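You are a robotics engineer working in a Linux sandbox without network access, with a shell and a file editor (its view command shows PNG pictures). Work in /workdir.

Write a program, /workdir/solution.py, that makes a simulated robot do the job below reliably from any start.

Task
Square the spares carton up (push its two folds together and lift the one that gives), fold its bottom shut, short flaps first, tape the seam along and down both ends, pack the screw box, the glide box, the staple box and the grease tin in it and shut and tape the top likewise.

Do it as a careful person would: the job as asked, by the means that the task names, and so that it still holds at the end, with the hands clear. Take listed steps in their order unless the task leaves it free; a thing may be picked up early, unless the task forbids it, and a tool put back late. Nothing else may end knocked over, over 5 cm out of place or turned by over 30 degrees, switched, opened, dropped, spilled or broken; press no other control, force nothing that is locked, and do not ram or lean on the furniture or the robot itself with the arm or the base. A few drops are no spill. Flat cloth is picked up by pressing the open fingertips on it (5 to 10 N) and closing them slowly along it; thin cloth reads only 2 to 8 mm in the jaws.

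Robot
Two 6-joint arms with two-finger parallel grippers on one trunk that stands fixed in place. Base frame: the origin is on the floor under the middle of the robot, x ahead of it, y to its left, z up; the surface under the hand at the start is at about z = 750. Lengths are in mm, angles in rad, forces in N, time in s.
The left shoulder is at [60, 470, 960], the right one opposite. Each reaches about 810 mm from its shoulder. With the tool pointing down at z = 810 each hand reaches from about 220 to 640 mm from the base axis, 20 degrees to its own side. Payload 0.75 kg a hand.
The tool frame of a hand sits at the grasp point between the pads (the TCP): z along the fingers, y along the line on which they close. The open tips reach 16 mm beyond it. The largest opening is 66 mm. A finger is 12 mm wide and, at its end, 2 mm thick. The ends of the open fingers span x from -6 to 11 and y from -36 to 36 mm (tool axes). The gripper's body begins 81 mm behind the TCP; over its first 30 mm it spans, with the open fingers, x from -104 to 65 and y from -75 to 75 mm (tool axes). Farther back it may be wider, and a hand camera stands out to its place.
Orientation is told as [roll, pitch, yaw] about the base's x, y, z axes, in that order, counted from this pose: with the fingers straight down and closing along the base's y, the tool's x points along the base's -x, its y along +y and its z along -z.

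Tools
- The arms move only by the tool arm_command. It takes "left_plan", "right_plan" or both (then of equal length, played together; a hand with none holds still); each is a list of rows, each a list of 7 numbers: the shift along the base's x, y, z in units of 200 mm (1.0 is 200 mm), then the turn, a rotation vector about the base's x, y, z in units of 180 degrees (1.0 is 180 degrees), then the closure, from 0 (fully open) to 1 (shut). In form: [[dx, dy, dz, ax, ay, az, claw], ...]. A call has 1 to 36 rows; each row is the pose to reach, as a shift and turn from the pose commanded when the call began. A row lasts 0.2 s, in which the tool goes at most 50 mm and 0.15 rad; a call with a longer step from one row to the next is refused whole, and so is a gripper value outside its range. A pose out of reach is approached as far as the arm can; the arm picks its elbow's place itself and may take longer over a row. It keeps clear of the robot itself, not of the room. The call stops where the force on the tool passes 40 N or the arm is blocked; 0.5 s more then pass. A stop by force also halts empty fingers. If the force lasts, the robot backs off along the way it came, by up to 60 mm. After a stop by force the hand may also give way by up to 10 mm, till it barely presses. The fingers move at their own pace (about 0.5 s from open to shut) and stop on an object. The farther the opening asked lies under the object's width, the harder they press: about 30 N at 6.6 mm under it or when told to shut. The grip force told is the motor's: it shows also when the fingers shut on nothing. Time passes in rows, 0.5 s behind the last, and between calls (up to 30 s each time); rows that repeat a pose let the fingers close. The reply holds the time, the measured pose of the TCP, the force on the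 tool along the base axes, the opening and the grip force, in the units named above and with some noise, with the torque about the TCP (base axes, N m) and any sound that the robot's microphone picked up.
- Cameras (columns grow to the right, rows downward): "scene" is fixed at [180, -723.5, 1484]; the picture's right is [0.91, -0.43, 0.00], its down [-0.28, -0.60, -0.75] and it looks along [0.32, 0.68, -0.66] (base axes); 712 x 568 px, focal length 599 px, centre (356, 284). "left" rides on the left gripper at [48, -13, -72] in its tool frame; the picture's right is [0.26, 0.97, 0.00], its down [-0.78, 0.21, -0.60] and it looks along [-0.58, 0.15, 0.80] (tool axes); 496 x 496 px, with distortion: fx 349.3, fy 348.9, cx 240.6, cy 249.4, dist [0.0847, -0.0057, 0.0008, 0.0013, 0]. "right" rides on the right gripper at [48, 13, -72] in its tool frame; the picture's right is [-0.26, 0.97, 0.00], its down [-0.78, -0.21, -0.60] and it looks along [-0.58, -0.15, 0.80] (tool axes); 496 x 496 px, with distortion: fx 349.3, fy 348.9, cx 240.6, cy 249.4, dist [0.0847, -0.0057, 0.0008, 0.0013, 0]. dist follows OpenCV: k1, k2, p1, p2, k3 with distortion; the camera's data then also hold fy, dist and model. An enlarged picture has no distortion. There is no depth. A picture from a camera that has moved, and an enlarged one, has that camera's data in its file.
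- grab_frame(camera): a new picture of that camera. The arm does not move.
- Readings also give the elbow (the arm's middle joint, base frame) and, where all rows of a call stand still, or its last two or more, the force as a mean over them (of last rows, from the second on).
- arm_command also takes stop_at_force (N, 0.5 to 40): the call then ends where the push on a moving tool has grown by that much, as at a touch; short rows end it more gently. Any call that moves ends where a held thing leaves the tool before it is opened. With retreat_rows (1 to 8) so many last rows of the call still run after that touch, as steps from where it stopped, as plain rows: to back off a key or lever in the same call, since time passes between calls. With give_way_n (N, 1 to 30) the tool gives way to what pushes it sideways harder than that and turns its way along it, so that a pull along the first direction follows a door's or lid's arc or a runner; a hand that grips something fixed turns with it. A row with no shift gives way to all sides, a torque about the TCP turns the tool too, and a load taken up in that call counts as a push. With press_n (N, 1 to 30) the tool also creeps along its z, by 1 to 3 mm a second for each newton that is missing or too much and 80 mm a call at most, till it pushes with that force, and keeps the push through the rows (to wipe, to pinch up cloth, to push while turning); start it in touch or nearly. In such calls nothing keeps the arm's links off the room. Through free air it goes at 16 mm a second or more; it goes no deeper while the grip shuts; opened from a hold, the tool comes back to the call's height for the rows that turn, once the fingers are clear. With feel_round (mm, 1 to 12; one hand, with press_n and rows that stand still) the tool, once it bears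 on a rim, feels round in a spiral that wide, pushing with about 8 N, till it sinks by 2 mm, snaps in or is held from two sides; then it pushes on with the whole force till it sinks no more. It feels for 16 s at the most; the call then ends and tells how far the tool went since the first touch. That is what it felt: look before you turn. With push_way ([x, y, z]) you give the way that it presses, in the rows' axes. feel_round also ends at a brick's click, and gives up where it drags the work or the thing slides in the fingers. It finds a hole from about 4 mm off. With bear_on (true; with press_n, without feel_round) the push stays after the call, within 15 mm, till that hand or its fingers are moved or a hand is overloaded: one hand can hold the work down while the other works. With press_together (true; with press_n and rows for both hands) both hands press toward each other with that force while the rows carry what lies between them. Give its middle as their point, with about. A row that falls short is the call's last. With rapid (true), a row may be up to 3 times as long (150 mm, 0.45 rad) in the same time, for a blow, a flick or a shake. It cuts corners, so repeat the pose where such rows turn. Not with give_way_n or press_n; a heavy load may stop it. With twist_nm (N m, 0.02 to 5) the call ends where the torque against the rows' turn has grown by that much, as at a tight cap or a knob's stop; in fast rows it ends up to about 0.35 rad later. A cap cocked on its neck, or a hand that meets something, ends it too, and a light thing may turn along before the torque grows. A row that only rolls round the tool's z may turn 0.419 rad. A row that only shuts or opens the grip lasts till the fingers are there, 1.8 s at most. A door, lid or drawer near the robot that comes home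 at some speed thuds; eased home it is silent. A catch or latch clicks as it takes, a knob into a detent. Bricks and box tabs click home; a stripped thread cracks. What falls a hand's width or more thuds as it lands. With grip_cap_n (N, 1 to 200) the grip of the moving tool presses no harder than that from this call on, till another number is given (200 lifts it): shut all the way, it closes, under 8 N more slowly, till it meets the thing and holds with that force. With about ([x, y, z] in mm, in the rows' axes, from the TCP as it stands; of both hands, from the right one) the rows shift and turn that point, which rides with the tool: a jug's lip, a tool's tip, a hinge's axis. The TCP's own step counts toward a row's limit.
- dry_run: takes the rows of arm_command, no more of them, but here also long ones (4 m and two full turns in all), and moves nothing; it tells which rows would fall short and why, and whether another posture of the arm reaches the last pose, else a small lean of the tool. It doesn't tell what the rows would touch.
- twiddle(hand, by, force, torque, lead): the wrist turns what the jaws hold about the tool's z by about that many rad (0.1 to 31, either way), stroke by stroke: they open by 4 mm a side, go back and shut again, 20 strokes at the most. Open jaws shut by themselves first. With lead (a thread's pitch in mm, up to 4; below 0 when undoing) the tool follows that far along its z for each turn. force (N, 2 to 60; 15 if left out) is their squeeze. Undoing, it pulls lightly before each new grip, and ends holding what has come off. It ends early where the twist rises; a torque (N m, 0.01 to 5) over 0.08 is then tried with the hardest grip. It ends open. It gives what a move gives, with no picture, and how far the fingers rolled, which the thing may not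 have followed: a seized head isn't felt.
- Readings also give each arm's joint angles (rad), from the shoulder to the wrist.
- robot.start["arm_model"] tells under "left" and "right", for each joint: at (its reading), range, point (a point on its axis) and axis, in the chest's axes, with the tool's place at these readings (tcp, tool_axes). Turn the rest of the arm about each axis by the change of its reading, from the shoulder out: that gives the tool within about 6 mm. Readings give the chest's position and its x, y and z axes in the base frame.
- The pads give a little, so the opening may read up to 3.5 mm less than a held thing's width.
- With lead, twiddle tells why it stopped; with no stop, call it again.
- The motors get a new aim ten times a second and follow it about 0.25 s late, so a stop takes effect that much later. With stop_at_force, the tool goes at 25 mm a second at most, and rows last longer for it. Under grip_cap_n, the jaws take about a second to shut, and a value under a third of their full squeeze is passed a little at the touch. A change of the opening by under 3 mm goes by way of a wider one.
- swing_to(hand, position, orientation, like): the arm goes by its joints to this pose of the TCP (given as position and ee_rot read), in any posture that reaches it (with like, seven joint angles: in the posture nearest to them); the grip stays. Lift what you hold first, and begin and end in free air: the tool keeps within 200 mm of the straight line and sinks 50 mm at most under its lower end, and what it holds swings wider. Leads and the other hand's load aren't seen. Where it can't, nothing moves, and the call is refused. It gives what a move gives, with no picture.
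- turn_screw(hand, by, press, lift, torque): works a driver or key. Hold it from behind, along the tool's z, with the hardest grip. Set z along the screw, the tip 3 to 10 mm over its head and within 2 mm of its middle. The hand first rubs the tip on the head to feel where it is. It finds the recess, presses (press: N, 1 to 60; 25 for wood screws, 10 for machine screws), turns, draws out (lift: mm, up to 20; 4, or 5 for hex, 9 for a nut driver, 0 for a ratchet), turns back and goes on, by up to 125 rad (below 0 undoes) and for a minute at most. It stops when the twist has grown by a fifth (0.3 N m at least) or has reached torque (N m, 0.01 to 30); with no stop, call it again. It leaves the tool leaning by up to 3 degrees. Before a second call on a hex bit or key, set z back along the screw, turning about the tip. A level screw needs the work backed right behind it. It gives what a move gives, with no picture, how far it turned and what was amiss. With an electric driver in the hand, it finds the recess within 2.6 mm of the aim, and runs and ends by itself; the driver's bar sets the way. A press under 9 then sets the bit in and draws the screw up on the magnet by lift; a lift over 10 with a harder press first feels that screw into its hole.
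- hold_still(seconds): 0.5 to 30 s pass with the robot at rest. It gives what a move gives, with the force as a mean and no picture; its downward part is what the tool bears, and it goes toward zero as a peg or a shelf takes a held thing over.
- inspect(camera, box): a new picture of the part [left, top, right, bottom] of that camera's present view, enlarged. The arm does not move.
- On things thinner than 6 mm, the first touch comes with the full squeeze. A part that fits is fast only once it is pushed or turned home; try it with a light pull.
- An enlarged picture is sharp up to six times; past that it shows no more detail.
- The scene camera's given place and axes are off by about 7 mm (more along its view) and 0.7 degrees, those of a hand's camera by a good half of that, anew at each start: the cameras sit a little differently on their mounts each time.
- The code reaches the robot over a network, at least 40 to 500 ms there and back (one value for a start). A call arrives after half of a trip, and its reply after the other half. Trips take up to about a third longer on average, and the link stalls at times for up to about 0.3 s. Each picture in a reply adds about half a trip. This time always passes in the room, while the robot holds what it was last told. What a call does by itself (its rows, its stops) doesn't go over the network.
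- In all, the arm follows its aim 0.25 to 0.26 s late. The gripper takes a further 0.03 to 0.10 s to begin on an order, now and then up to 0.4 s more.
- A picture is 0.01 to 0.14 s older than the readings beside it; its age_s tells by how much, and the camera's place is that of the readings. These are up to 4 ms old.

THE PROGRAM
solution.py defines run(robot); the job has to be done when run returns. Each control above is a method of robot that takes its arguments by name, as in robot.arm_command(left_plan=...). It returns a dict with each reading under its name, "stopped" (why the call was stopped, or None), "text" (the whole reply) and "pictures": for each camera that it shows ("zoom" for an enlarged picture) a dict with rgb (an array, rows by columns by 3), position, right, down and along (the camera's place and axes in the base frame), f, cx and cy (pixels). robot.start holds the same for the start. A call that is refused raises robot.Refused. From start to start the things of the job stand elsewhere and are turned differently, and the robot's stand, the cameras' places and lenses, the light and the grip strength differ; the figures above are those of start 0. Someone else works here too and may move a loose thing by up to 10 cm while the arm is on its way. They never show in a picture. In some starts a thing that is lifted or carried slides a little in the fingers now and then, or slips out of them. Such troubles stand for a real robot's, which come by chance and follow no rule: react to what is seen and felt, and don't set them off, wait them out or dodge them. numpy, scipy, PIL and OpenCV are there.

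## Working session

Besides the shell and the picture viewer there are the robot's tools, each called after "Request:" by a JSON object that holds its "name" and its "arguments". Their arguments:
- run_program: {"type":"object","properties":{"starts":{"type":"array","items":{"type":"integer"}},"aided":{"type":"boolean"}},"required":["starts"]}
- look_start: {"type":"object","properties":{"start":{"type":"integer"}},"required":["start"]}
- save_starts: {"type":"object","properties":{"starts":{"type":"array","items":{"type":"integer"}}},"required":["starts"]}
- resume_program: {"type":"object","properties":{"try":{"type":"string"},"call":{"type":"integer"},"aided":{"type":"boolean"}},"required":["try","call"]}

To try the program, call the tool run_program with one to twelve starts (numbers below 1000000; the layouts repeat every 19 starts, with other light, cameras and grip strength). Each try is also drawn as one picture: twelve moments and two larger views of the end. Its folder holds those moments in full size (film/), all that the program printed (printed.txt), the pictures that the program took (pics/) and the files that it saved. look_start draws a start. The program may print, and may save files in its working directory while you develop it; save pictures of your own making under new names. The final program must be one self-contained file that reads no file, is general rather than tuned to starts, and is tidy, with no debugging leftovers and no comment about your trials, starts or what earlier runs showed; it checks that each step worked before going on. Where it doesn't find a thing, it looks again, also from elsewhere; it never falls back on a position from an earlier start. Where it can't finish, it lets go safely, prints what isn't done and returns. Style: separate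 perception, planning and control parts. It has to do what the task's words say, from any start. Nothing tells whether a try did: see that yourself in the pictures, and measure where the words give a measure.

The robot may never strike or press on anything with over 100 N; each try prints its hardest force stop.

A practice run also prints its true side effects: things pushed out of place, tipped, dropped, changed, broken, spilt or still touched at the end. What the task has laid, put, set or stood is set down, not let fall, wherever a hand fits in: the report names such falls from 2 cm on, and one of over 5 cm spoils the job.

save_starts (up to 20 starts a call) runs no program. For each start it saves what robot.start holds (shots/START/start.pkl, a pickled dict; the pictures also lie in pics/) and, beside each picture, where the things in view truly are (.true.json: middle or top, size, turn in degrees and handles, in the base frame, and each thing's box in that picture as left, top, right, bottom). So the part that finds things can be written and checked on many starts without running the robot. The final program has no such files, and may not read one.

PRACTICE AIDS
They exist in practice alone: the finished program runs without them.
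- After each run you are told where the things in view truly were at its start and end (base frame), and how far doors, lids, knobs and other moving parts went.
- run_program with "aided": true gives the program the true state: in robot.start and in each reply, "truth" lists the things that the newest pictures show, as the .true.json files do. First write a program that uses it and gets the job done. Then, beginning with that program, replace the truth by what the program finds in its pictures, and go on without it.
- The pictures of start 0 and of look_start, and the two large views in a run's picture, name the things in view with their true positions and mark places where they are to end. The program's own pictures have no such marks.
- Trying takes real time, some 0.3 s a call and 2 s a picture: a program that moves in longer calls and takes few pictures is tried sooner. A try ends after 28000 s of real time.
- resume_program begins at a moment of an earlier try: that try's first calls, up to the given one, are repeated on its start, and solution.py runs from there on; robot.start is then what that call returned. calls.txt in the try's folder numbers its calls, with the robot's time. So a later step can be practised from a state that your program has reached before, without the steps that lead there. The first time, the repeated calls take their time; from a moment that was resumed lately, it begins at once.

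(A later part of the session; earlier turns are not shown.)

```bash
cd /workdir && ls && wc -l src/*.py && cat dev/drops.py
```

```text
__pycache__
an
b.sh
dev
ed.py
l.sh
lib.py
off.py
old
ortho.py
pics
py
res.py
runs
s.sh
sheet.py
shots
solution.py
src
start0
t.sh
v.sh
view
  177 src/a_geometry.py
  220 src/b_camera.py
  328 src/c_things.py
   49 src/e_ways.py
  323 src/f_plan.py
  153 src/g_arms.py
   67 src/h_eyes.py
  234 src/i_moves.py
  249 src/j_job.py
 1800 total
TLOG=0
DROPS={('screw box','left'):45,('screw box','right'):50,('glide box','right'):58,('staple box','right'):40,('grease tin','right'):45}
_sd=set_down
def set_down(arms,side,hand,*approach):
    h=DROPS.pop((Ear.job.held[0],side),None)
    if h is None: return _sd(arms,side,hand,*approach)
    way=[p for p in approach if p.p[2]>hand.p[2]+h]; nxt=[p for p in approach if p.p[2]<=hand.p[2]+h][0]
    arms.track(**{side:way+[nxt+(hand.p[2]+h-nxt.p[2])*Z+(Ear.job.carton.pose.R@vec(7,5,0))*(side=='right')*(Ear.job.held[0]!='glide box')]},step=20,free=Z)
    arms.grip(side,0); log('   (test: dropped)'); arms.go(side,arms.command(side)+60*Z); arms.grip(side,1); raise Slip('test drop')
_pg=put_gun; GUNS=[35]
def put_gun(arms,height,gun,hold):
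    if GUNS: gun=gun.turned(Z,GUNS.pop(),gun@vec(-141,50,0)); log('   (test: gun turned)')
    return _pg(arms,height,gun,hold)
```

```bash
cd /workdir && cat src/j_job.py
```

```text
# ======================================================================================
# The job
# ======================================================================================

class Job:
    """Each step is tried until a fresh look shows it done."""

    TRIES = 6

    def __init__(self, robot):
        self.arms = Arms(robot)
        self.eyes, self.troubles = Eyes(self.arms), (Trouble, robot.Refused)
        self.carton = self.bench = self.gun = self.gun_home = self.held = None
        self.hoped, self.items, self.packed, self.hold, self.cover, self.strips = [], {}, [], GUN_HOLD, 0, 0

    def steps(self):
        """For each step: its name, what it takes, and what shows that it is done."""
        placed = (self.place, lambda: self.bench.is_work_place(self.carton.pose))
        folded = (self.in_place(self.fold), lambda: self.carton.flaps[2:].min() > 33)
        taped = (self.in_place(self.tape), lambda: self.cover > (0.9 if self.strips < 2 else 0.5))
        put_back = ('put the tape gun back', self.put_gun_back, self.gun_is_back)
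        return [('find the things', self.take_stock, lambda: self.gun and len(self.items) == len(ITEMS)),
                ('square the carton up', self.square_up, lambda: 74 < self.carton.corner < 104),
                ('stand it bottom up', self.roll, lambda: not self.carton.lying),
                ('place it for folding', *placed),
                ('fold the bottom shut', *folded),
                ('tape the bottom', *taped),
                put_back,
                ('lay it on its side', self.roll, lambda: self.carton.lying),
                ('stand it upright', self.roll, lambda: not self.carton.lying),
                ('place it for packing', *placed),
                ('open its flaps wide', self.in_place(self.splay), lambda: self.carton.flaps[2:].max() < -11),
                *((f'pack the {name}', self.in_place(functools.partial(self.pack, name)), lambda name=name: name in self.packed) for name in STACKS),
                ('fold the top shut', *folded),
                ('tape the top', *taped),
                put_back]

    def in_place(self, work):
        """This work, unless the carton has first to be brought back to where the hands can do it."""
        return lambda count: (work if self.bench.is_work_place(self.carton.pose, 1.6) else self.place)(count)

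    def run(self):
        steps = self.steps()
        while steps and self.attempt(*steps[0]):
            steps.pop(0)
        self.let_go()
        print('Not done: ' + ', '.join(step[0] for step in steps) if steps else 'The carton is packed, shut and taped.')

    def attempt(self, name, work, is_done):
        fresh = True
        for count in itertools.count():
            try:
                if not fresh:
                    self.see_carton()
                done = is_done()
                if done or count >= self.TRIES:
                    return done
                work(count)
                self.see_carton()
                fresh = True
            except self.troubles as trouble:
                print(f'Trouble on try {count + 1} to {name}: {trouble}')
                self.let_go()
                fresh = self.carton is None
                if count >= self.TRIES:
                    return False

    @property
    def height(self):
        """Where the free air begins."""
        return max([STAND_TOP + 60] + [carton.top + 25 for carton in [self.carton, *self.hoped] if carton])

    def obstacles(self, but=None):
        return [*self.bench.behind, self.gun, *(item for name, item in self.items.items() if name != but and name not in self.packed)]

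    def let_go(self):
        """Sets down what is held, and draws the hands back."""
        arms = self.arms
        for count in range(4):
            try:
                empty = [side for side in SIDES if not len(arms.load[side]) or arms.opening(side) < 12]
                arms.load.update(dict.fromkeys(empty, NOTHING))
                backs = [arms.pose(side) @ Pose(-25 * (side in empty) * Z) + vec(-15 * count, 0, 0) for side in SIDES]
                arms.move(*([within_reach(side, back + rise * Z, 590) for rise in (8, 30)] for side, back in zip(SIDES, backs)),
                          claw=dict.fromkeys(empty, 0), step=15, grip_cap_n=200)
                for side in set(SIDES) - set(empty):
                    if self.held:
                        self.leave_on_stand(side, *self.held)
                    else:
                        put_gun(arms, self.height, self.gun_home, self.hold)
                return arms.park(self.height)
            except self.troubles as trouble:
                print(f'Trouble in letting go: {trouble}')

    def see_carton(self):
        self.carton = self.eyes.find([*self.hoped, self.carton], self.height, 430, 52, left=0, right=50)
        self.hoped = []
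        self.cover = min(tape_cover(self.carton, self.eyes.pictures)) if self.carton.flaps.min() > 80 else 0

    def see_item(self, name):
        """Looks where it should be, and then in the carton, on the stand and all over the table."""
        box = self.carton.pose
        for guess in (self.items[name], in_carton(name, box), on_stand(name, 'right'), None):
            guess = guess or self.eyes.look_about([on_table(name)], self.height, 'left', self.bench.places('left'), []).get(name)
            if guess:
                guesses = [guess] + [guess.lowered_to(CARTON_FLOOR)] * is_inside(guess, box)
                with contextlib.suppress(Unseen):
                    self.items[name] = self.eyes.find(guesses, self.height, 270, 68, **{hand_for(guess, box): 0})
                    return self.items[name]
        raise Unseen(f'the {name} was not found')

    def take_stock(self, count):
        """Calibrates the arms, and finds the carton, the items and the gun."""
        arms, eyes = self.arms, self.eyes
        for side in SIDES:
            arms.swing(side, SURVEY[0])
        pictures = eyes.survey(self.height - 20, 0.06 * count * (-1) ** count)
        flat = discover(Carton(0, 0, -90, True, False, 2), pictures)
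        if not flat or arms.calibration.doubt > 4:
            raise Trouble('the flat carton was not found')
        for _ in range(2):
            arms.calibration.anchor(flat, pictures)
            flat = refine(flat.opened(2), pictures)
        self.carton, self.bench = flat, Bench(flat.opened(90).pose)
        for side, shapes in (('left', [on_table(name) for name in ITEMS]), ('right', [Gun(0, 0, TABLE, 0, 0)])):
            found = eyes.look_about(shapes, self.height, side, self.bench.places(side), [] if count % 2 else pictures)
            self.gun = found.pop(Gun.name, self.gun)
            self.items.update(found)

    def square_up(self, count):
        folds, corner = Folds(self.carton, self.bench.free_x, self.obstacles()), self.carton.corner
        self.hoped = [self.carton.opened(angle) for angle in (85, 65, 45, 20)]
        if corner < 12:
            hands = meet_folds(self.arms, STAND_TOP + 40, folds, (0, -1.2, 1.2)[count % 3])
            self.hoped = [self.carton.opened(90).moved(folds.goal).opened(angle) for angle in (85, 65, 45, 20, 2)]
            lift_fold(self.arms, folds, *hands)
        else:
            meet_corners(self.arms, self.height, folds, corner)
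        overbend(self.arms, folds, 30 if corner < 12 else min(corner, 74))

    def roll(self, _):
        rolled = self.carton.rolled()
        way = Carrying(self.carton, self.bench.resting_places(rolled.pose.p[2]), self.obstacles(), self.bench.rolling)
        height, self.hoped = self.height, [rolled.moved(way.goal), self.carton.moved(way.goal)]
        carry(self.arms, height, way)

    def place(self, _):
        goal = self.bench.work_place(self.carton.pose.p[2])
        self.hoped = [self.carton.moved(goal)]
        if self.carton.lower_shut or self.carton.flaps[:2].min() > 70:
            slide(self.arms, self.height, self.carton.pose, goal)
        else:
            carry(self.arms, self.height, Carrying(self.carton, [goal], self.obstacles()))

    def splay(self, count):
        self.hoped = [self.carton.with_flaps(0, 0, -19, -19)]
        splay_long_flaps(self.arms, self.height, self.carton, 40 + 4 * count)

    def fold(self, _):
        """The long flaps follow only once the short ones are seen to be in."""
        packed, long = bool(self.packed), self.carton.flaps[2:]
        shorts_first, self.strips, self.gun_home = long.max() < 15, 0, None
        if shorts_first:
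            height, self.hoped = self.height, [self.carton.with_flaps(90, 90, *long)]
            fold_short_flaps(self.arms, height, self.carton.pose, packed)
            self.carton = self.eyes.find(self.hoped, height, 430, 52, **({'right': 30} if packed else {'left': 0, 'right': 30}))
            if min(short_flap_angle(self.carton, side, self.eyes.pictures) for side in SIDES[packed:]) < 74:
                raise Trouble('a short flap has not stayed in')
        self.hoped = [self.carton.with_flaps(70 if packed else 88, 88, 47, 47)]
        fold_long_flaps(self.arms, self.height, self.carton, packed and shorts_first)

    def see_gun(self):
        self.gun = self.eyes.find([self.gun], self.height, 360, 66, right=0)
        return gun_to_take(self.gun.frame, self.arms.calibration)

    def fetch_gun(self):
        self.arms.travel(self.height, right=self.see_gun() @ gun_grip(8) + 55 * Z, hold=1)
        frame = gun_to_take(self.eyes.confirm(self.gun, 'right').frame, self.arms.calibration)
        self.held, self.hold, self.gun_home = None, GUN_HOLD, self.gun_home or frame
        take_gun(self.arms, frame)

    def gun_is_back(self):
        middles = [frame @ Pose(GUN_POINTS.mean(0)) for frame in (self.see_gun(), self.gun_home)]
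        return np.all(np.less(middles[0].gap(middles[1]), (30, 0.25)))

    def put_gun_back(self, _):
        self.fetch_gun()
        put_gun(self.arms, self.height, self.gun_home, self.hold)

    def tape(self, _):
        arms, eyes = self.arms, self.eyes
        self.fetch_gun()
        strip = Strip(self.carton.pose, self.hold)
        arms.travel(self.height, right=strip.hand(*strip.ABOVE), hold=1)
        strip.hold = self.hold = eyes.hold_on_gun(self.height)
        self.carton = eyes.find([self.carton], self.height, 400, 52, left=0)
        if self.carton.pose.gap(strip.box)[0] > 8:
            raise Trouble('the carton has been moved')
        arms.travel(self.height, right=strip.hand(*strip.NEAR[0]))
        self.hoped = [self.carton.with_flaps(90, 90, 90, 90)]
        lay_strip(arms, self.height, strip)
        self.strips += 1
        arms.move(arms.pose('left') + 100 * Z, arms.pose('right') + 130 * Z)
        arms.move(arms.command('left') + vec(-30, 130, 70), strip.hand(*strip.ABOVE), claw={'left': 0})
        put_gun(arms, self.height, self.gun_home, self.hold)

    def take(self, side, item, hold):
        self.arms.travel(self.height, **{side: item.pose @ hold + 45 * Z}, hold=1)
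        item = self.eyes.confirm(item, side)
        self.held = item.name, hold
        take_item(self.arms, side, item, hold)

    def leave_on_stand(self, side, name, hold):
        hand = on_stand(name, side).pose @ hold
        self.arms.travel(self.height, **{side: hand + 50 * Z})
        self.items[name] = on_stand(name, 'right')
        set_down(self.arms, side, hand, hand + 30 * Z)
        release(self.arms, side, hand + 60 * Z, hand + vec(100, -250 * END[side], 160))

    def pack(self, name, count):
        """The left hand brings the item to the stand between the arms, and the right one from there into the carton."""
        box = self.carton.pose
        item, goal, slack = self.see_item(name), in_carton(name, box), 1 + count / 4
        if hand_for(item, box) == 'left':
            self.take('left', *pick(item, self.obstacles(but=name)))
            self.leave_on_stand('left', *self.held)
            item = self.see_item(name)
        if hand_for(item, box) == 'right' and not is_at(item, goal, slack):
            self.stow(item.turned_toward(box.yaw if is_inside(item, box) else -90), goal)
        if is_at(self.items[name], goal, slack):
            self.packed.append(name)

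    def stow(self, item, goal):
        arms, (slant, room, straight) = self.arms, STACKS[item.name][2:]
        hold = item_grip(item, slant)
        self.take('right', item, hold)
        hand = goal.pose @ hold
        beside = hand + room * goal.pose.R[:, 0]
        above = lifted(beside, self.height, arms.load['right'])
        arms.travel(self.height, right=above)
        self.items[item.name] = goal
        if set_down(arms, 'right', hand, above.toward(beside, 0.4), beside + (straight + 21) * Z, hand + straight * Z) > 14:
            raise Trouble(f'the {item.name} has caught on something')
        release(arms, 'right', hand + 30 * Z, above)
        self.items[item.name] = self.eyes.confirm(goal, 'right')


def run(robot):
    Job(robot).run()
```

```bash
cd /workdir && cat src/h_eyes.py src/i_moves.py src/g_arms.py
```

```text
# ======================================================================================
# Control: looking
# ======================================================================================

class Eyes:
    """Takes the hands to where their cameras see a thing, and finds it. Height is that of the free air."""

    ANGLES = [(0, 1.0), (-22, 1.1), (10, 1.2)]  # how far round the thing each new look is, and how much farther off

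    def __init__(self, arms):
        self.arms, self.pictures = arms, []

    def survey(self, height, shift=0.0):
        """Pictures of the table from many postures, to which the calibration is then fitted."""
        self.pictures = []
        for joints in SURVEY:
            self.arms.travel(height, *(forward(side, np.add(joints, shift)) for side in SIDES), claw=dict.fromkeys(SIDES, 0), hold=1)
            self.pictures += [self.arms.look(side) for side in SIDES]
        self.arms.calibration.fit(self.pictures)
        return self.pictures

    def views(self, height, target, distance, dip, **arounds):
        goals = {side: viewpoint(side, self.arms.calibration.camera[side], target, distance, dip, around) for side, around in arounds.items()}
        self.arms.travel(height, **{side: lifted(goal, height, NOTHING) for side, goal in goals.items()}, claw=dict.fromkeys(goals, 0), hold=1)
        return [self.arms.look(side) for side in goals]

    def find(self, guesses, height, distance, dip, least=1, **arounds):
        """Looks from so many places at least, and from more where the thing isn't surely seen."""
        self.pictures, found = [], None
        for count, (more, farther) in enumerate(self.ANGLES, 1):
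            target = (found or guesses[0]).pose.p
            self.pictures += self.views(height, target, distance * farther, dip, **{side: a + more for side, a in arounds.items()})
            found = recognise(guesses, self.pictures)
            if found and count >= least and (count > 1 or found.match > found.marks[1]):
                return found
        raise Unseen(f'the {guesses[0].name} was not found')

    def look_about(self, shapes, height, side, places, earlier):
        """Looks at one place after the other, and adds to the earlier pictures, till several show all these things."""
        found, self.pictures = {}, list(earlier)
        for place in places:
            self.pictures += self.views(height, place, 400, 62, **{side: 0})
            found = {shape.name: discover(shape, self.pictures) for shape in shapes}
            if len(self.pictures) > 1 and all(found.values()):
                break
        return {name: shape for name, shape in found.items() if shape}

    def confirm(self, shape, side):
        """The thing as this hand sees it from where it is, provided that it is still in its place."""
        self.pictures = [self.arms.look(side)]
        seen = refine(shape, self.pictures)
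        if seen.match < 0.8 * shape.marks[0] or shape.pose.gap(seen.pose)[0] > 14:
            raise Unseen(f'the {shape.name} is not where it was seen')
        return seen

    def hold_on_gun(self, height):
        """How the right hand holds the gun, as the left camera sees it."""
        guess = HeldGun(self.arms.pose('right'), GUN_HOLD)
        self.pictures = []
        for around in (-25, 20):
            self.pictures += self.views(height, guess.frame @ vec(-130, 45, 0), 340, 25, left=around)
        gun = refine(guess, self.pictures, (24, 16, 10, 6, 4, 3, 3))
        if gun.match < gun.marks[0]:
            raise Trouble('the tape gun does not sit in the hand as it should')
        return gun.hold


# ======================================================================================
# Control: the moves. Height is that of the free air, and box is the standing carton's pose.
# ======================================================================================

def meet_folds(arms, height, folds, higher):
    """Feels for the table beside the folds, and sets the fingertips at their hinges. Gives the commands in the carton's frame."""
    arms.travel(height, folds.left(folds.LEFT - 14, 60), folds.right(folds.RIGHT + 14, 60), claw={'left': 1, 'right': 0})
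    arms.move(folds.left(folds.LEFT - 14, 20), folds.right(folds.RIGHT + 14, 20), step=20)
    arms.touch_down(18, left=folds.left(folds.LEFT - 14, 7.5), right=folds.right(folds.RIGHT + 14, 6.7))
    folds.floor = {'left': (arms.pose('left') @ folds.left_tip)[2] - TABLE - 1.5, 'right': (arms.pose('right') @ folds.RIGHT_TIP)[2] - TABLE - 0.7}
    arms.move(folds.left(folds.LEFT - 14, 12), folds.right(folds.RIGHT + 14, 20), step=10)
    if max(folds.floor.values()) > 4.5:
        raise Trouble('a finger has come down on something other than the table')
    arms.track(folds.left(folds.LEFT - 7, 2.8), folds.right(folds.RIGHT + 7, 9 + higher), again=4, tol=0.9, gain=0.7, step=5)
    arms.move(arms.command('left') + 7 * folds.along, arms.command('right') - 7 * folds.along, step=3)
    return [folds.flat.inv() @ arms.command(side) for side in SIDES]


def lift_fold(arms, folds, left, right):
    """Pushes the folds together, slides the carton clear of what stands behind it, and lifts the right fold."""
    push = 15.0
    arms.together([folds.pinching(left, right, force) for force in np.linspace(0, 9, 5)], step=8, hold=1)
    arms.together([folds.pinching(left, right, 9, 0, folds.flat.toward(folds.goal, share) + rise * Z)
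                   for share, rise in ((0.1, 2), (0.4, 3), (0.7, 3), (1, 2), (1, 0))], step=7)
    folds.flat = folds.goal
    arms.together([folds.pinching(left, right, force) for force in (11, 13, push)], step=8, hold=2)
    flat = folds.span(arms.pose('left'), arms.pose('right'))
    if flat[0] > folds.RIGHT - folds.LEFT - 12:
        arms.together([folds.pinching(left, right, push, rise) for rise in (3, 6, 9, 12, 16, 22, 30, 38, 46, 54, 62)], step=9, hold=1)
        change = folds.span(arms.pose('left'), arms.pose('right')) - flat
        if change[2] > 52 and -8 < change[0] + WIDTH - math.sqrt(max(WIDTH ** 2 - (change[2] + 5) ** 2, 0)) < 4.5:
            return
        arms.together([folds.pinching(left, right, push, rise) for rise in (30, 8)], step=9)
    arms.together([folds.pinching(left, right, force) for force in (push / 2, 0)]
                  + [(folds.flat @ (left + vec(-15, 0, 5)), folds.flat @ (right + vec(15, 0, 5)))], step=9)
    raise Trouble('the fold has not given')


def meet_corners(arms, height, folds, angle):
    """Puts the fingers back on a carton that has stayed half open."""
    left, right = folds.left(folds.LEFT, 4), folds.corner(angle, 0, rise=-4)
    arms.travel(height, left - 14 * folds.along + 25 * Z, right + 20 * folds.along + 25 * Z, claw={'left': 1, 'right': 0})
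    arms.track(left - 8 * folds.along, right + 10 * folds.along, again=2, step=10)


def overbend(arms, folds, first):
    """Takes the end walls from this angle far past square, since they spring back."""
    pushes = [(angle, np.interp(angle, (28, 70), (13, 4.5))) for angle in np.r_[np.arange(first, 77, 4), 78]]
    arms.together([(pushing('left', folds.left(folds.LEFT, 3, max(0, angle - 40) / 4), push * folds.along, folds.left_tip),
                    folds.corner(angle, push)) for angle, push in pushes], step=10)
    arms.go('right', [folds.corner(78, 5, press) for press in (6, 11, 15)], step=4, hold=1)
    arms.go('left', [folds.left(folds.LEFT - 20, 40, 10), folds.left(folds.LEFT - 150, 230, 10)])
    arms.go('right', [folds.corner(angle, np.interp(angle, (90, 115), (5, 2)), np.interp(angle, (100, 125), (15, 6)))
                      for angle in range(81, 136, 3)], step=10, hold=2)
    arms.go('right', [folds.corner(angle, 0, 0, 141 - angle) for angle in range(135, 85, -9)], step=14)


def carry(arms, height, way):
    """Clasps the carton by its end walls and sets it down elsewhere, or rolled over by a quarter."""
    start, end, force = way.start, way.end, 12.0
    arms.travel(height, *(pose + 40 * Z for pose in way.hands(start, 40)), flipped=True, claw=dict.fromkeys(SIDES, 0))
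    arms.together([way.hands(start, 18)])
    arms.track(*way.hands(start, 8), again=1, step=10)
    arms.together([way.pressing(start, f) for f in np.linspace(0, force, 6)], step=8, hold=1)
    if not way.holds(start, arms.pose('left'), arms.pose('right')):
        arms.together([way.hands(start, 0), way.hands(start, 40)], step=14)
        raise Trouble('the carton is not between the hands')
    arms.together([way.pressing(pose, force) for pose in way.over()], step=24, twist=0.09)
    arms.together([way.pressing(pose, force) for pose in way.down()], step=12, hold=1)
    arms.together([way.pressing(end, f) for f in np.linspace(force, 0, 4)] + [way.hands(end, 25)], step=10)
    arms.together([[pose + 50 * Z for pose in way.hands(end, 45)]])


def slide(arms, height, box, goal):
    """Slides the standing carton by its end walls, once folded flaps keep it square."""
    def hands(pose, gap=0, force=0, rise=0):
        return [on_end_wall(pose, side, gap, force) + rise * Z for side in SIDES]

    arms.travel(height, *hands(box, 35, rise=40), claw=dict.fromkeys(SIDES, 0))
    arms.track(*zip(hands(box, 25), hands(box, 8)), again=1, step=14)
    arms.together([hands(box, 0, force) for force in (0, 3, 6, 9)], step=8)
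    arms.together([hands(box.toward(goal, share), 0, 9) for share in np.linspace(0.2, 1, 5)], step=12, hold=1)
    arms.together([hands(goal, 0, force) for force in (6, 3, 0)] + [hands(goal, 25)], step=10)
    arms.move(*hands(goal, 40, rise=50))


def splay_long_flaps(arms, height, carton, angle):
    """Bends both long flaps outward, so that the hand fits between them."""
    box, first = carton.pose, -16 - max(0, carton.flaps[2:].max())
    arms.travel(height, *(inside_long_flap(box, side, first) + 55 * Z for side in SIDES), claw=dict.fromkeys(SIDES, 1))
    arms.track(*([inside_long_flap(box, side, first) + rise * Z for rise in (35, 0)] for side in SIDES))
    arms.move(*([inside_long_flap(box, side, a, np.clip(a / 2, 0, 6)) for a in np.linspace(-8, angle, 7)] for side in SIDES), step=10, hold=1)
    arms.move(*([inside_long_flap(box, side, 20), inside_long_flap(box, side, 0) + 80 * Z] for side in SIDES), step=20)


def fold_short_flaps(arms, height, box, packed):
    """Pushes both short flaps in and pinches them toward their walls, so that they spring back to level.

    Over the stacks there is no room for that: there the left hand stays on its flap."""
    way = [(160, 170, 32), (135, 108, 30), (100, 106, 28), (70, 92, 24), (66, 60, 18), (66, 8, 15)]
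    ways = {side: [on_short_flap(box, side, *point) for point in way] for side in SIDES}
    if packed:
        ways['left'] = [holding_short_flap(box, *point) for point in way[:-1] + [(62, 50, 18)]]
    arms.travel(height, *(ways[side][0] for side in SIDES), claw=dict.fromkeys(SIDES, 0))
    arms.track(*(ways[side][1:] for side in SIDES), step=14)
    if packed:
        arms.go('left', pushing('left', holding_short_flap(box, 62, 46, 18) + arms.lead['left'][:3] * (1, 1, 0), -14 * Z, (3, 33, 16)), step=6)
    sides = SIDES[packed:]
    arms.move(**{side: on_short_flap(box, side, 102, 0, 14, 0) for side in sides}, step=8)
    for closure in (0.68, 0.68, 0):
        with contextlib.suppress(Slip):  # a flap that slides on a pad is taken for a thing that was held
            arms.move(claw=dict.fromkeys(sides, closure))
    arms.move(**{side: [on_short_flap(box, side, *point) for point in ((72, 25, 15), (72, 75, 24), (85, 150, 34))] for side in sides}, step=25)


def fold_long_flaps(arms, height, carton, holding):
    """Bends both at once, so that the pushes cancel, and lets them spring back.

    Where the left hand is holding its short flap, the near long flap goes ahead and takes that one over."""
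    box, first = carton.pose, carton.flaps[2:].min() - 14
    across, leads = box.R[:, 1], dict.fromkeys(SIDES, 0.0)

    def bend(sides, angles):
        for angle in angles:
            force = np.interp(angle - first, (10, 22, 40), (0, 5, 6.5))
            arms.move(**{side: on_long_flap(box + leads[side] * across, side, angle, force) for side in sides}, step=12)
            for side in sides:
                leads[side] += 0.7 * cos(angle) * (on_long_flap(box, side, angle) @ FINGERTIP - arms.pose(side) @ FINGERTIP) @ across

    def begin(*sides):
        outside = {side: on_long_flap(box, side, first) - END[side] * 18 * across for side in sides}
        arms.travel(height, **{side: outside[side] + 50 * Z for side in sides}, claw=dict.fromkeys(sides, 1))
        arms.track(**outside, again=1)
        bend(sides, np.arange(60, first, -7)[::-1])

    if holding:
        begin('right')
        arms.go('left', [holding_short_flap(box, 66, 70, 18), holding_short_flap(box, 85, 160, 32)], step=20)
        begin('left')
    else:
        begin(*SIDES)
    bend(SIDES, (67, 74, 81, 88))
    arms.move(*(on_long_flap(box, side, 35) + 45 * Z for side in SIDES), step=20, hold=1)


def check_grip(arms, side, width):
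    if not width - 5.5 < arms.opening(side) < width + 3:
        raise Slip(f'the {side} hand does not hold it')


def take_gun(arms, gun):
    """From above it, grips the handle lightly and lifts it about the nose, till the handle's end bears on the hand."""
    grip = gun @ gun_grip(8)
    arms.track(right=[grip + 15 * Z, grip], step=12, again=1)
    arms.grip('right', 1, hold=5, grip_cap_n=12)
    check_grip(arms, 'right', 23)
    arms.load['right'] = GUN_HOLD.inv() @ GUN_POINTS
    held, nose = arms.command('right'), gun @ vec(0, 0, -29)
    way = [Pose(held.turned(gun.R[:, 1], angle, nose).p, held.R) for angle in (15, 30, 45)]
    arms.go('right', way + [way[-1] + 50 * Z], step=15, hold=3)
    arms.grip('right', 1, hold=3, grip_cap_n=200)
    check_grip(arms, 'right', 23)


def put_gun(arms, height, gun, hold):
    """Sets the nose down where it lay, and lowers the handle about it."""
    grip, nose = gun @ gun_grip(8), gun @ vec(0, 0, -29)
    slant = math.degrees(math.atan2(hold.R[0, 2], -hold.R[2, 2]))
    way = [Pose(grip.toward(gun @ hold, share).turned(gun.R[:, 1], share * (slant - 8), nose).p, grip.R) for share in np.linspace(1, 0, 6)]
    arms.travel(height, right=way[0] + 100 * Z)
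    arms.track(right=[way[0] + 60 * Z, way[0] + 12 * Z], step=20)
    arms.go('right', way[0], step=6)
    arms.grip('right', 1, hold=2, grip_cap_n=12)
    arms.go('right', way[1:], step=12, hold=1)
    arms.grip('right', 0.3, hold=2, grip_cap_n=200)
    arms.load['right'] = NOTHING
    arms.go('right', arms.command('right') + 100 * Z, claw={'right': 0})


def hold_down(arms, pose, force):
    """From above, the left fingertips come down on the long flaps and bear on them."""
    arms.track(left=[pose + 60 * Z, pose + 25 * Z], step=14, free=Z)
    arms.go('left', [pushing('left', pose, -f * Z, FINGERTIP) for f in (force / 3, force)], step=12, hold=1)


def roll_along(arms, strip, *ways):
    for way in ways:
        arms.go('right', strip.hands(way), step=12)
        strip.steer(way[-1], arms.pose('right'))


def lay_strip(arms, height, strip):
    """The left hand holds the carton down while the roller pushes on an end wall: first ahead of the gun, and then beside it."""
    ahead = finger(strip.box, 'left', (25, 0, strip.TOP), 44)
    arms.travel(height, left=ahead + 85 * Z, claw={'left': 0})
    hold_down(arms, ahead, 16)
    roll_along(arms, strip, strip.NEAR[:2], strip.NEAR[1:], strip.UP[:2], strip.UP[1:], strip.OVER, strip.FIRST_HALF[:2], strip.FIRST_HALF[1:])
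    beside = finger(strip.box, 'left', (62, 35, strip.TOP), 56, swing=-63)
    arms.go('left', arms.pose('left') + 40 * Z, step=15)
    arms.travel(beside.p[2] + 20, left=beside + strip.box.R @ vec(0, 50, 60), claw={'left': 0.4})
    roll_along(arms, strip, strip.SECOND_HALF[:2], strip.SECOND_HALF[1:])
    hold_down(arms, beside, 14)
    roll_along(arms, strip, strip.ROUND[:-1], strip.ROUND[-2:], strip.DOWN[:2], strip.DOWN[1:], strip.CUT[:2], strip.CUT[1:], strip.AWAY)


def take_item(arms, side, item, hold):
    """From above it."""
    hand = item.pose @ hold
    arms.track(**{side: hand + 24 * Z}, again=1, tol=1.5, step=20)
    arms.track(**{side: hand}, step=12)
    arms.grip(side, 1, hold=2)
    check_grip(arms, side, item.size[1])
    arms.go(side, hand + 70 * Z, step=20)
    check_grip(arms, side, item.size[1])
    arms.load[side] = hold.inv() @ block(item.size)


def set_down(arms, side, hand, *approach):
    """Lets go once the load is borne. Tells how far above its place that was."""
    arms.track(**{side: [*approach, hand + 14 * Z]}, step=20, free=Z)
    try:
        arms.touch_down(12, **{side: hand + arms.lead[side][:3] + 9 * Z})
    except Trouble:
        if arms.pose(side).p[2] > hand.p[2] + 8:
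            raise
    return arms.pose(side).p[2] - hand.p[2]


def release(arms, side, *away):
    arms.grip(side, 0, hold=1)
    arms.load[side] = NOTHING
    arms.go(side, away, step=25)


# ======================================================================================
# Control: the arms
# ======================================================================================

class Arms:
    """Moves the hands in true coordinates: undoes the zero errors and the joints' lag, and makes the rows."""

    LAG = 6.3e-5  # rad by which a rising joint trails its command, for each mm of lever on it

    def __init__(self, robot):
        self.robot, self.last = robot, robot.start
        self.calibration = Calibration(robot.start)
        self.sent, self.aim, self.rising, self.lead, self.flipped = {}, {}, {}, {}, {}
        self.claw, self.load, self.astray = dict.fromkeys(SIDES, 0.0), dict.fromkeys(SIDES, NOTHING), set()
        for side in SIDES:
            self._rest(side)

    def _rest(self, side):
        """Takes the readings for the command, which is then known only roughly."""
        self.astray.add(side)
        self.sent[side], self.aim[side] = read_pose(self.last, side), joint_angles(self.last, side)
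        self.rising[side], self.lead[side], self.flipped[side] = np.zeros(2), np.zeros(6), self.aim[side][4] < 0

    def _take_reply(self, reply):
        self.last = reply
        why = reply['stopped'] or next((key for key in reply if 'out of reach' in key), None)
        if why:
            for side in SIDES:
                self._rest(side)
            raise (Slip if 'left the tool' in str(why) else Trouble)(why)

    def pose(self, side):
        return self.calibration.hand(side, joint_angles(self.last, side))

    def command(self, side):
        return self.calibration.hand(side, self.aim[side])

    def opening(self, side):
        return self.last[side + '_opening']

    def look(self, side):
        data = self.robot.grab_frame(camera=side)['pictures'][side]
        joints = posture(side, camera_pose(data) @ self.calibration.mount[side].inv(), self.flipped[side])
        return self.calibration.place(Picture(data, side, joints, self.opening(side)))

    def swing(self, side, joints):
        """Goes to these readings of the joints, and so gives the command a known value."""
        goal = forward(side, joints)
        angles = Rotation.from_matrix(goal.R @ TOOL_DOWN).as_euler('xyz')
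        self._take_reply(self.robot.swing_to(hand=side, position=goal.p.tolist(), orientation=angles.tolist(),
                                             like=np.insert(joints, 2, 0).tolist()))
        self._rest(side)
        self.sent[side], self.aim[side] = goal, np.array(joints, float)
        self.astray.remove(side)

    def _lead_rising_joints(self, side, pose):
        """The command that takes the hand on to this pose."""
        q = self.calibration.readings(side, pose, self.flipped[side])
        self.rising[side] = np.clip(self.rising[side] - (q - self.aim[side])[1:3] / 0.004, 0, 1)
        self.aim[side] = q
        lever = (pose.p - 110 * pose.R[:, 2] - SHOULDER[side])[:2] @ vec(math.cos(q[0]), END[side] * math.sin(q[0]))
        levers = vec(lever, lever - 59.5 * math.cos(q[1]) - 300 * math.sin(q[1]))
        return forward(side, np.clip(q - np.r_[0, self.LAG * levers * self.rising[side], 0, 0, 0], *JOINT_RANGE.T))

    @staticmethod
    def _divide(ways, step, twist):
        """Cuts ways of equal length, each with its start, into even steps."""
        steps = {side: [] for side in ways}
        for i in range(len(next(iter(ways.values()))) - 1):
            gaps = [way[i].gap(way[i + 1]) for way in ways.values()]
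            n = max(1, math.ceil(max(max(d / step, a / twist) for d, a in gaps)))
            for side, way in ways.items():
                steps[side] += [way[i].toward(way[i + 1], (k + 1) / n) for k in range(n)]
        return steps

    def _row(self, side, pose):
        base = self.sent[side]
        return np.round(np.r_[(pose.p - base.p) / 200, rotvec(pose.R @ base.R.T) / math.pi, self.claw[side]], 8).tolist()

    @staticmethod
    def _ways(left, right):
        return {side: [way] if isinstance(way, Pose) else list(way) for side, way in zip(SIDES, (left, right)) if way is not None}

    def move(self, left=None, right=None, step=36.0, twist=0.125, claw=None, hold=0, **options):
        """Both hands pass their way points together, and then stand still for so many rows."""
        ways = self._ways(left, right)
        self.lead.update({side: np.zeros(6) for side in ways})
        self.claw.update(claw or {})
        for side in claw or {}:
            ways.setdefault(side, [self.command(side)])
        count = max(len(way) for way in ways.values())
        rows = self._divide({s: [self.command(s)] + way + way[-1:] * (count - len(way)) for s, way in ways.items()}, step, twist)
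        rows = self._divide({s: [self.sent[s]] + [self._lead_rising_joints(s, pose) for pose in r] for s, r in rows.items()}, 49, 0.148)
        rows = {s: r + r[-1:] * hold for s, r in rows.items()}
        while next(iter(rows.values())):
            n = min(next((k for k, pose in enumerate(r[:36]) if self.sent[s].gap(pose)[1] > 2.9), 36) for s, r in rows.items())
            self._take_reply(self.robot.arm_command(**{s + '_plan': [self._row(s, pose) for pose in r[:n]] for s, r in rows.items()}, **options))
            self.sent.update({s: r[:n][-1] for s, r in rows.items()})
            rows = {s: r[n:] for s, r in rows.items()}

    def together(self, pairs, **options):
        self.move(*zip(*pairs), **options)

    def go(self, side, way, **options):
        self.move(**{side: way}, **options)

    def grip(self, side, closure, **options):
        self.move(claw={side: closure}, **options)

    def travel(self, height, left=None, right=None, flipped=False, **options):
        """Goes to the goals over all that is below this height. Wrists flip with the arms drawn back."""
        goals = {side: goal for side, goal in zip(SIDES, (left, right)) if goal}
        flipping = [side for side in goals if self.flipped[side] != flipped]
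        if flipping:
            pitch = 0.4 if flipped else -0.4
            self.travel(height, **{side: forward(side, (*PARKED, 0, pitch, 0)) for side in flipping}, flipped=not flipped)
            for side in flipping:
                self.swing(side, (*PARKED, 0, -pitch, 0))
        for side in sorted(self.astray & set(goals)):
            self.go(side, within_reach(side, lifted(self.command(side), height + 15, self.load[side]), 580))
            self.swing(side, self.aim[side])
        self.move(**{side: way_over(side, self.command(side), goal, flipped, height, self.load[side]) for side, goal in goals.items()}, **options)

    def track(self, left=None, right=None, gain=0.9, again=0, tol=2.0, free=0 * Z, **options):
        """Passes the way points one by one, each led by what the readings have lagged so far, but for the free direction."""
        ways = self._ways(left, right)
        count, leads = len(next(iter(ways.values()))), {side: self.lead[side] for side in ways}
        for i in range(count + again):
            aims, worst = {side: way[min(i, count - 1)] for side, way in ways.items()}, 0
            self.move(**{side: Pose(q.p + leads[side][:3], spin(leads[side][3:]) @ q.R) for side, q in aims.items()}, **options)
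            for side, goal in aims.items():
                now = self.pose(side)
                miss = goal.p - now.p - free * ((goal.p - now.p) @ free)
                lead = leads[side] + gain * np.r_[miss, 0.7 * rotvec(goal.R @ now.R.T)]
                self.lead[side] = leads[side] = np.clip(lead, *np.outer((-1, 1), [30] * 3 + [0.1] * 3))
                worst = max(worst, np.linalg.norm(miss))
            if i >= count - 1 and worst < tol:
                break

    def touch_down(self, depth, **starts):
        """Lowers the hands from these commands till each is held up."""
        for down in range(0, depth + 1, 3):
            self.move(**{side: pose - down * Z for side, pose in starts.items()}, step=4, hold=1)
            starts = {side: pose for side, pose in starts.items() if self.pose(side).p[2] - self.command(side).p[2] < 2.5}
            if not starts:
                return
        raise Trouble('no ground was felt')

    def park(self, height):
        for side in SIDES:
            self.travel(height, **{side: forward(side, (*PARKED, 0, 0.5, 0))})
```

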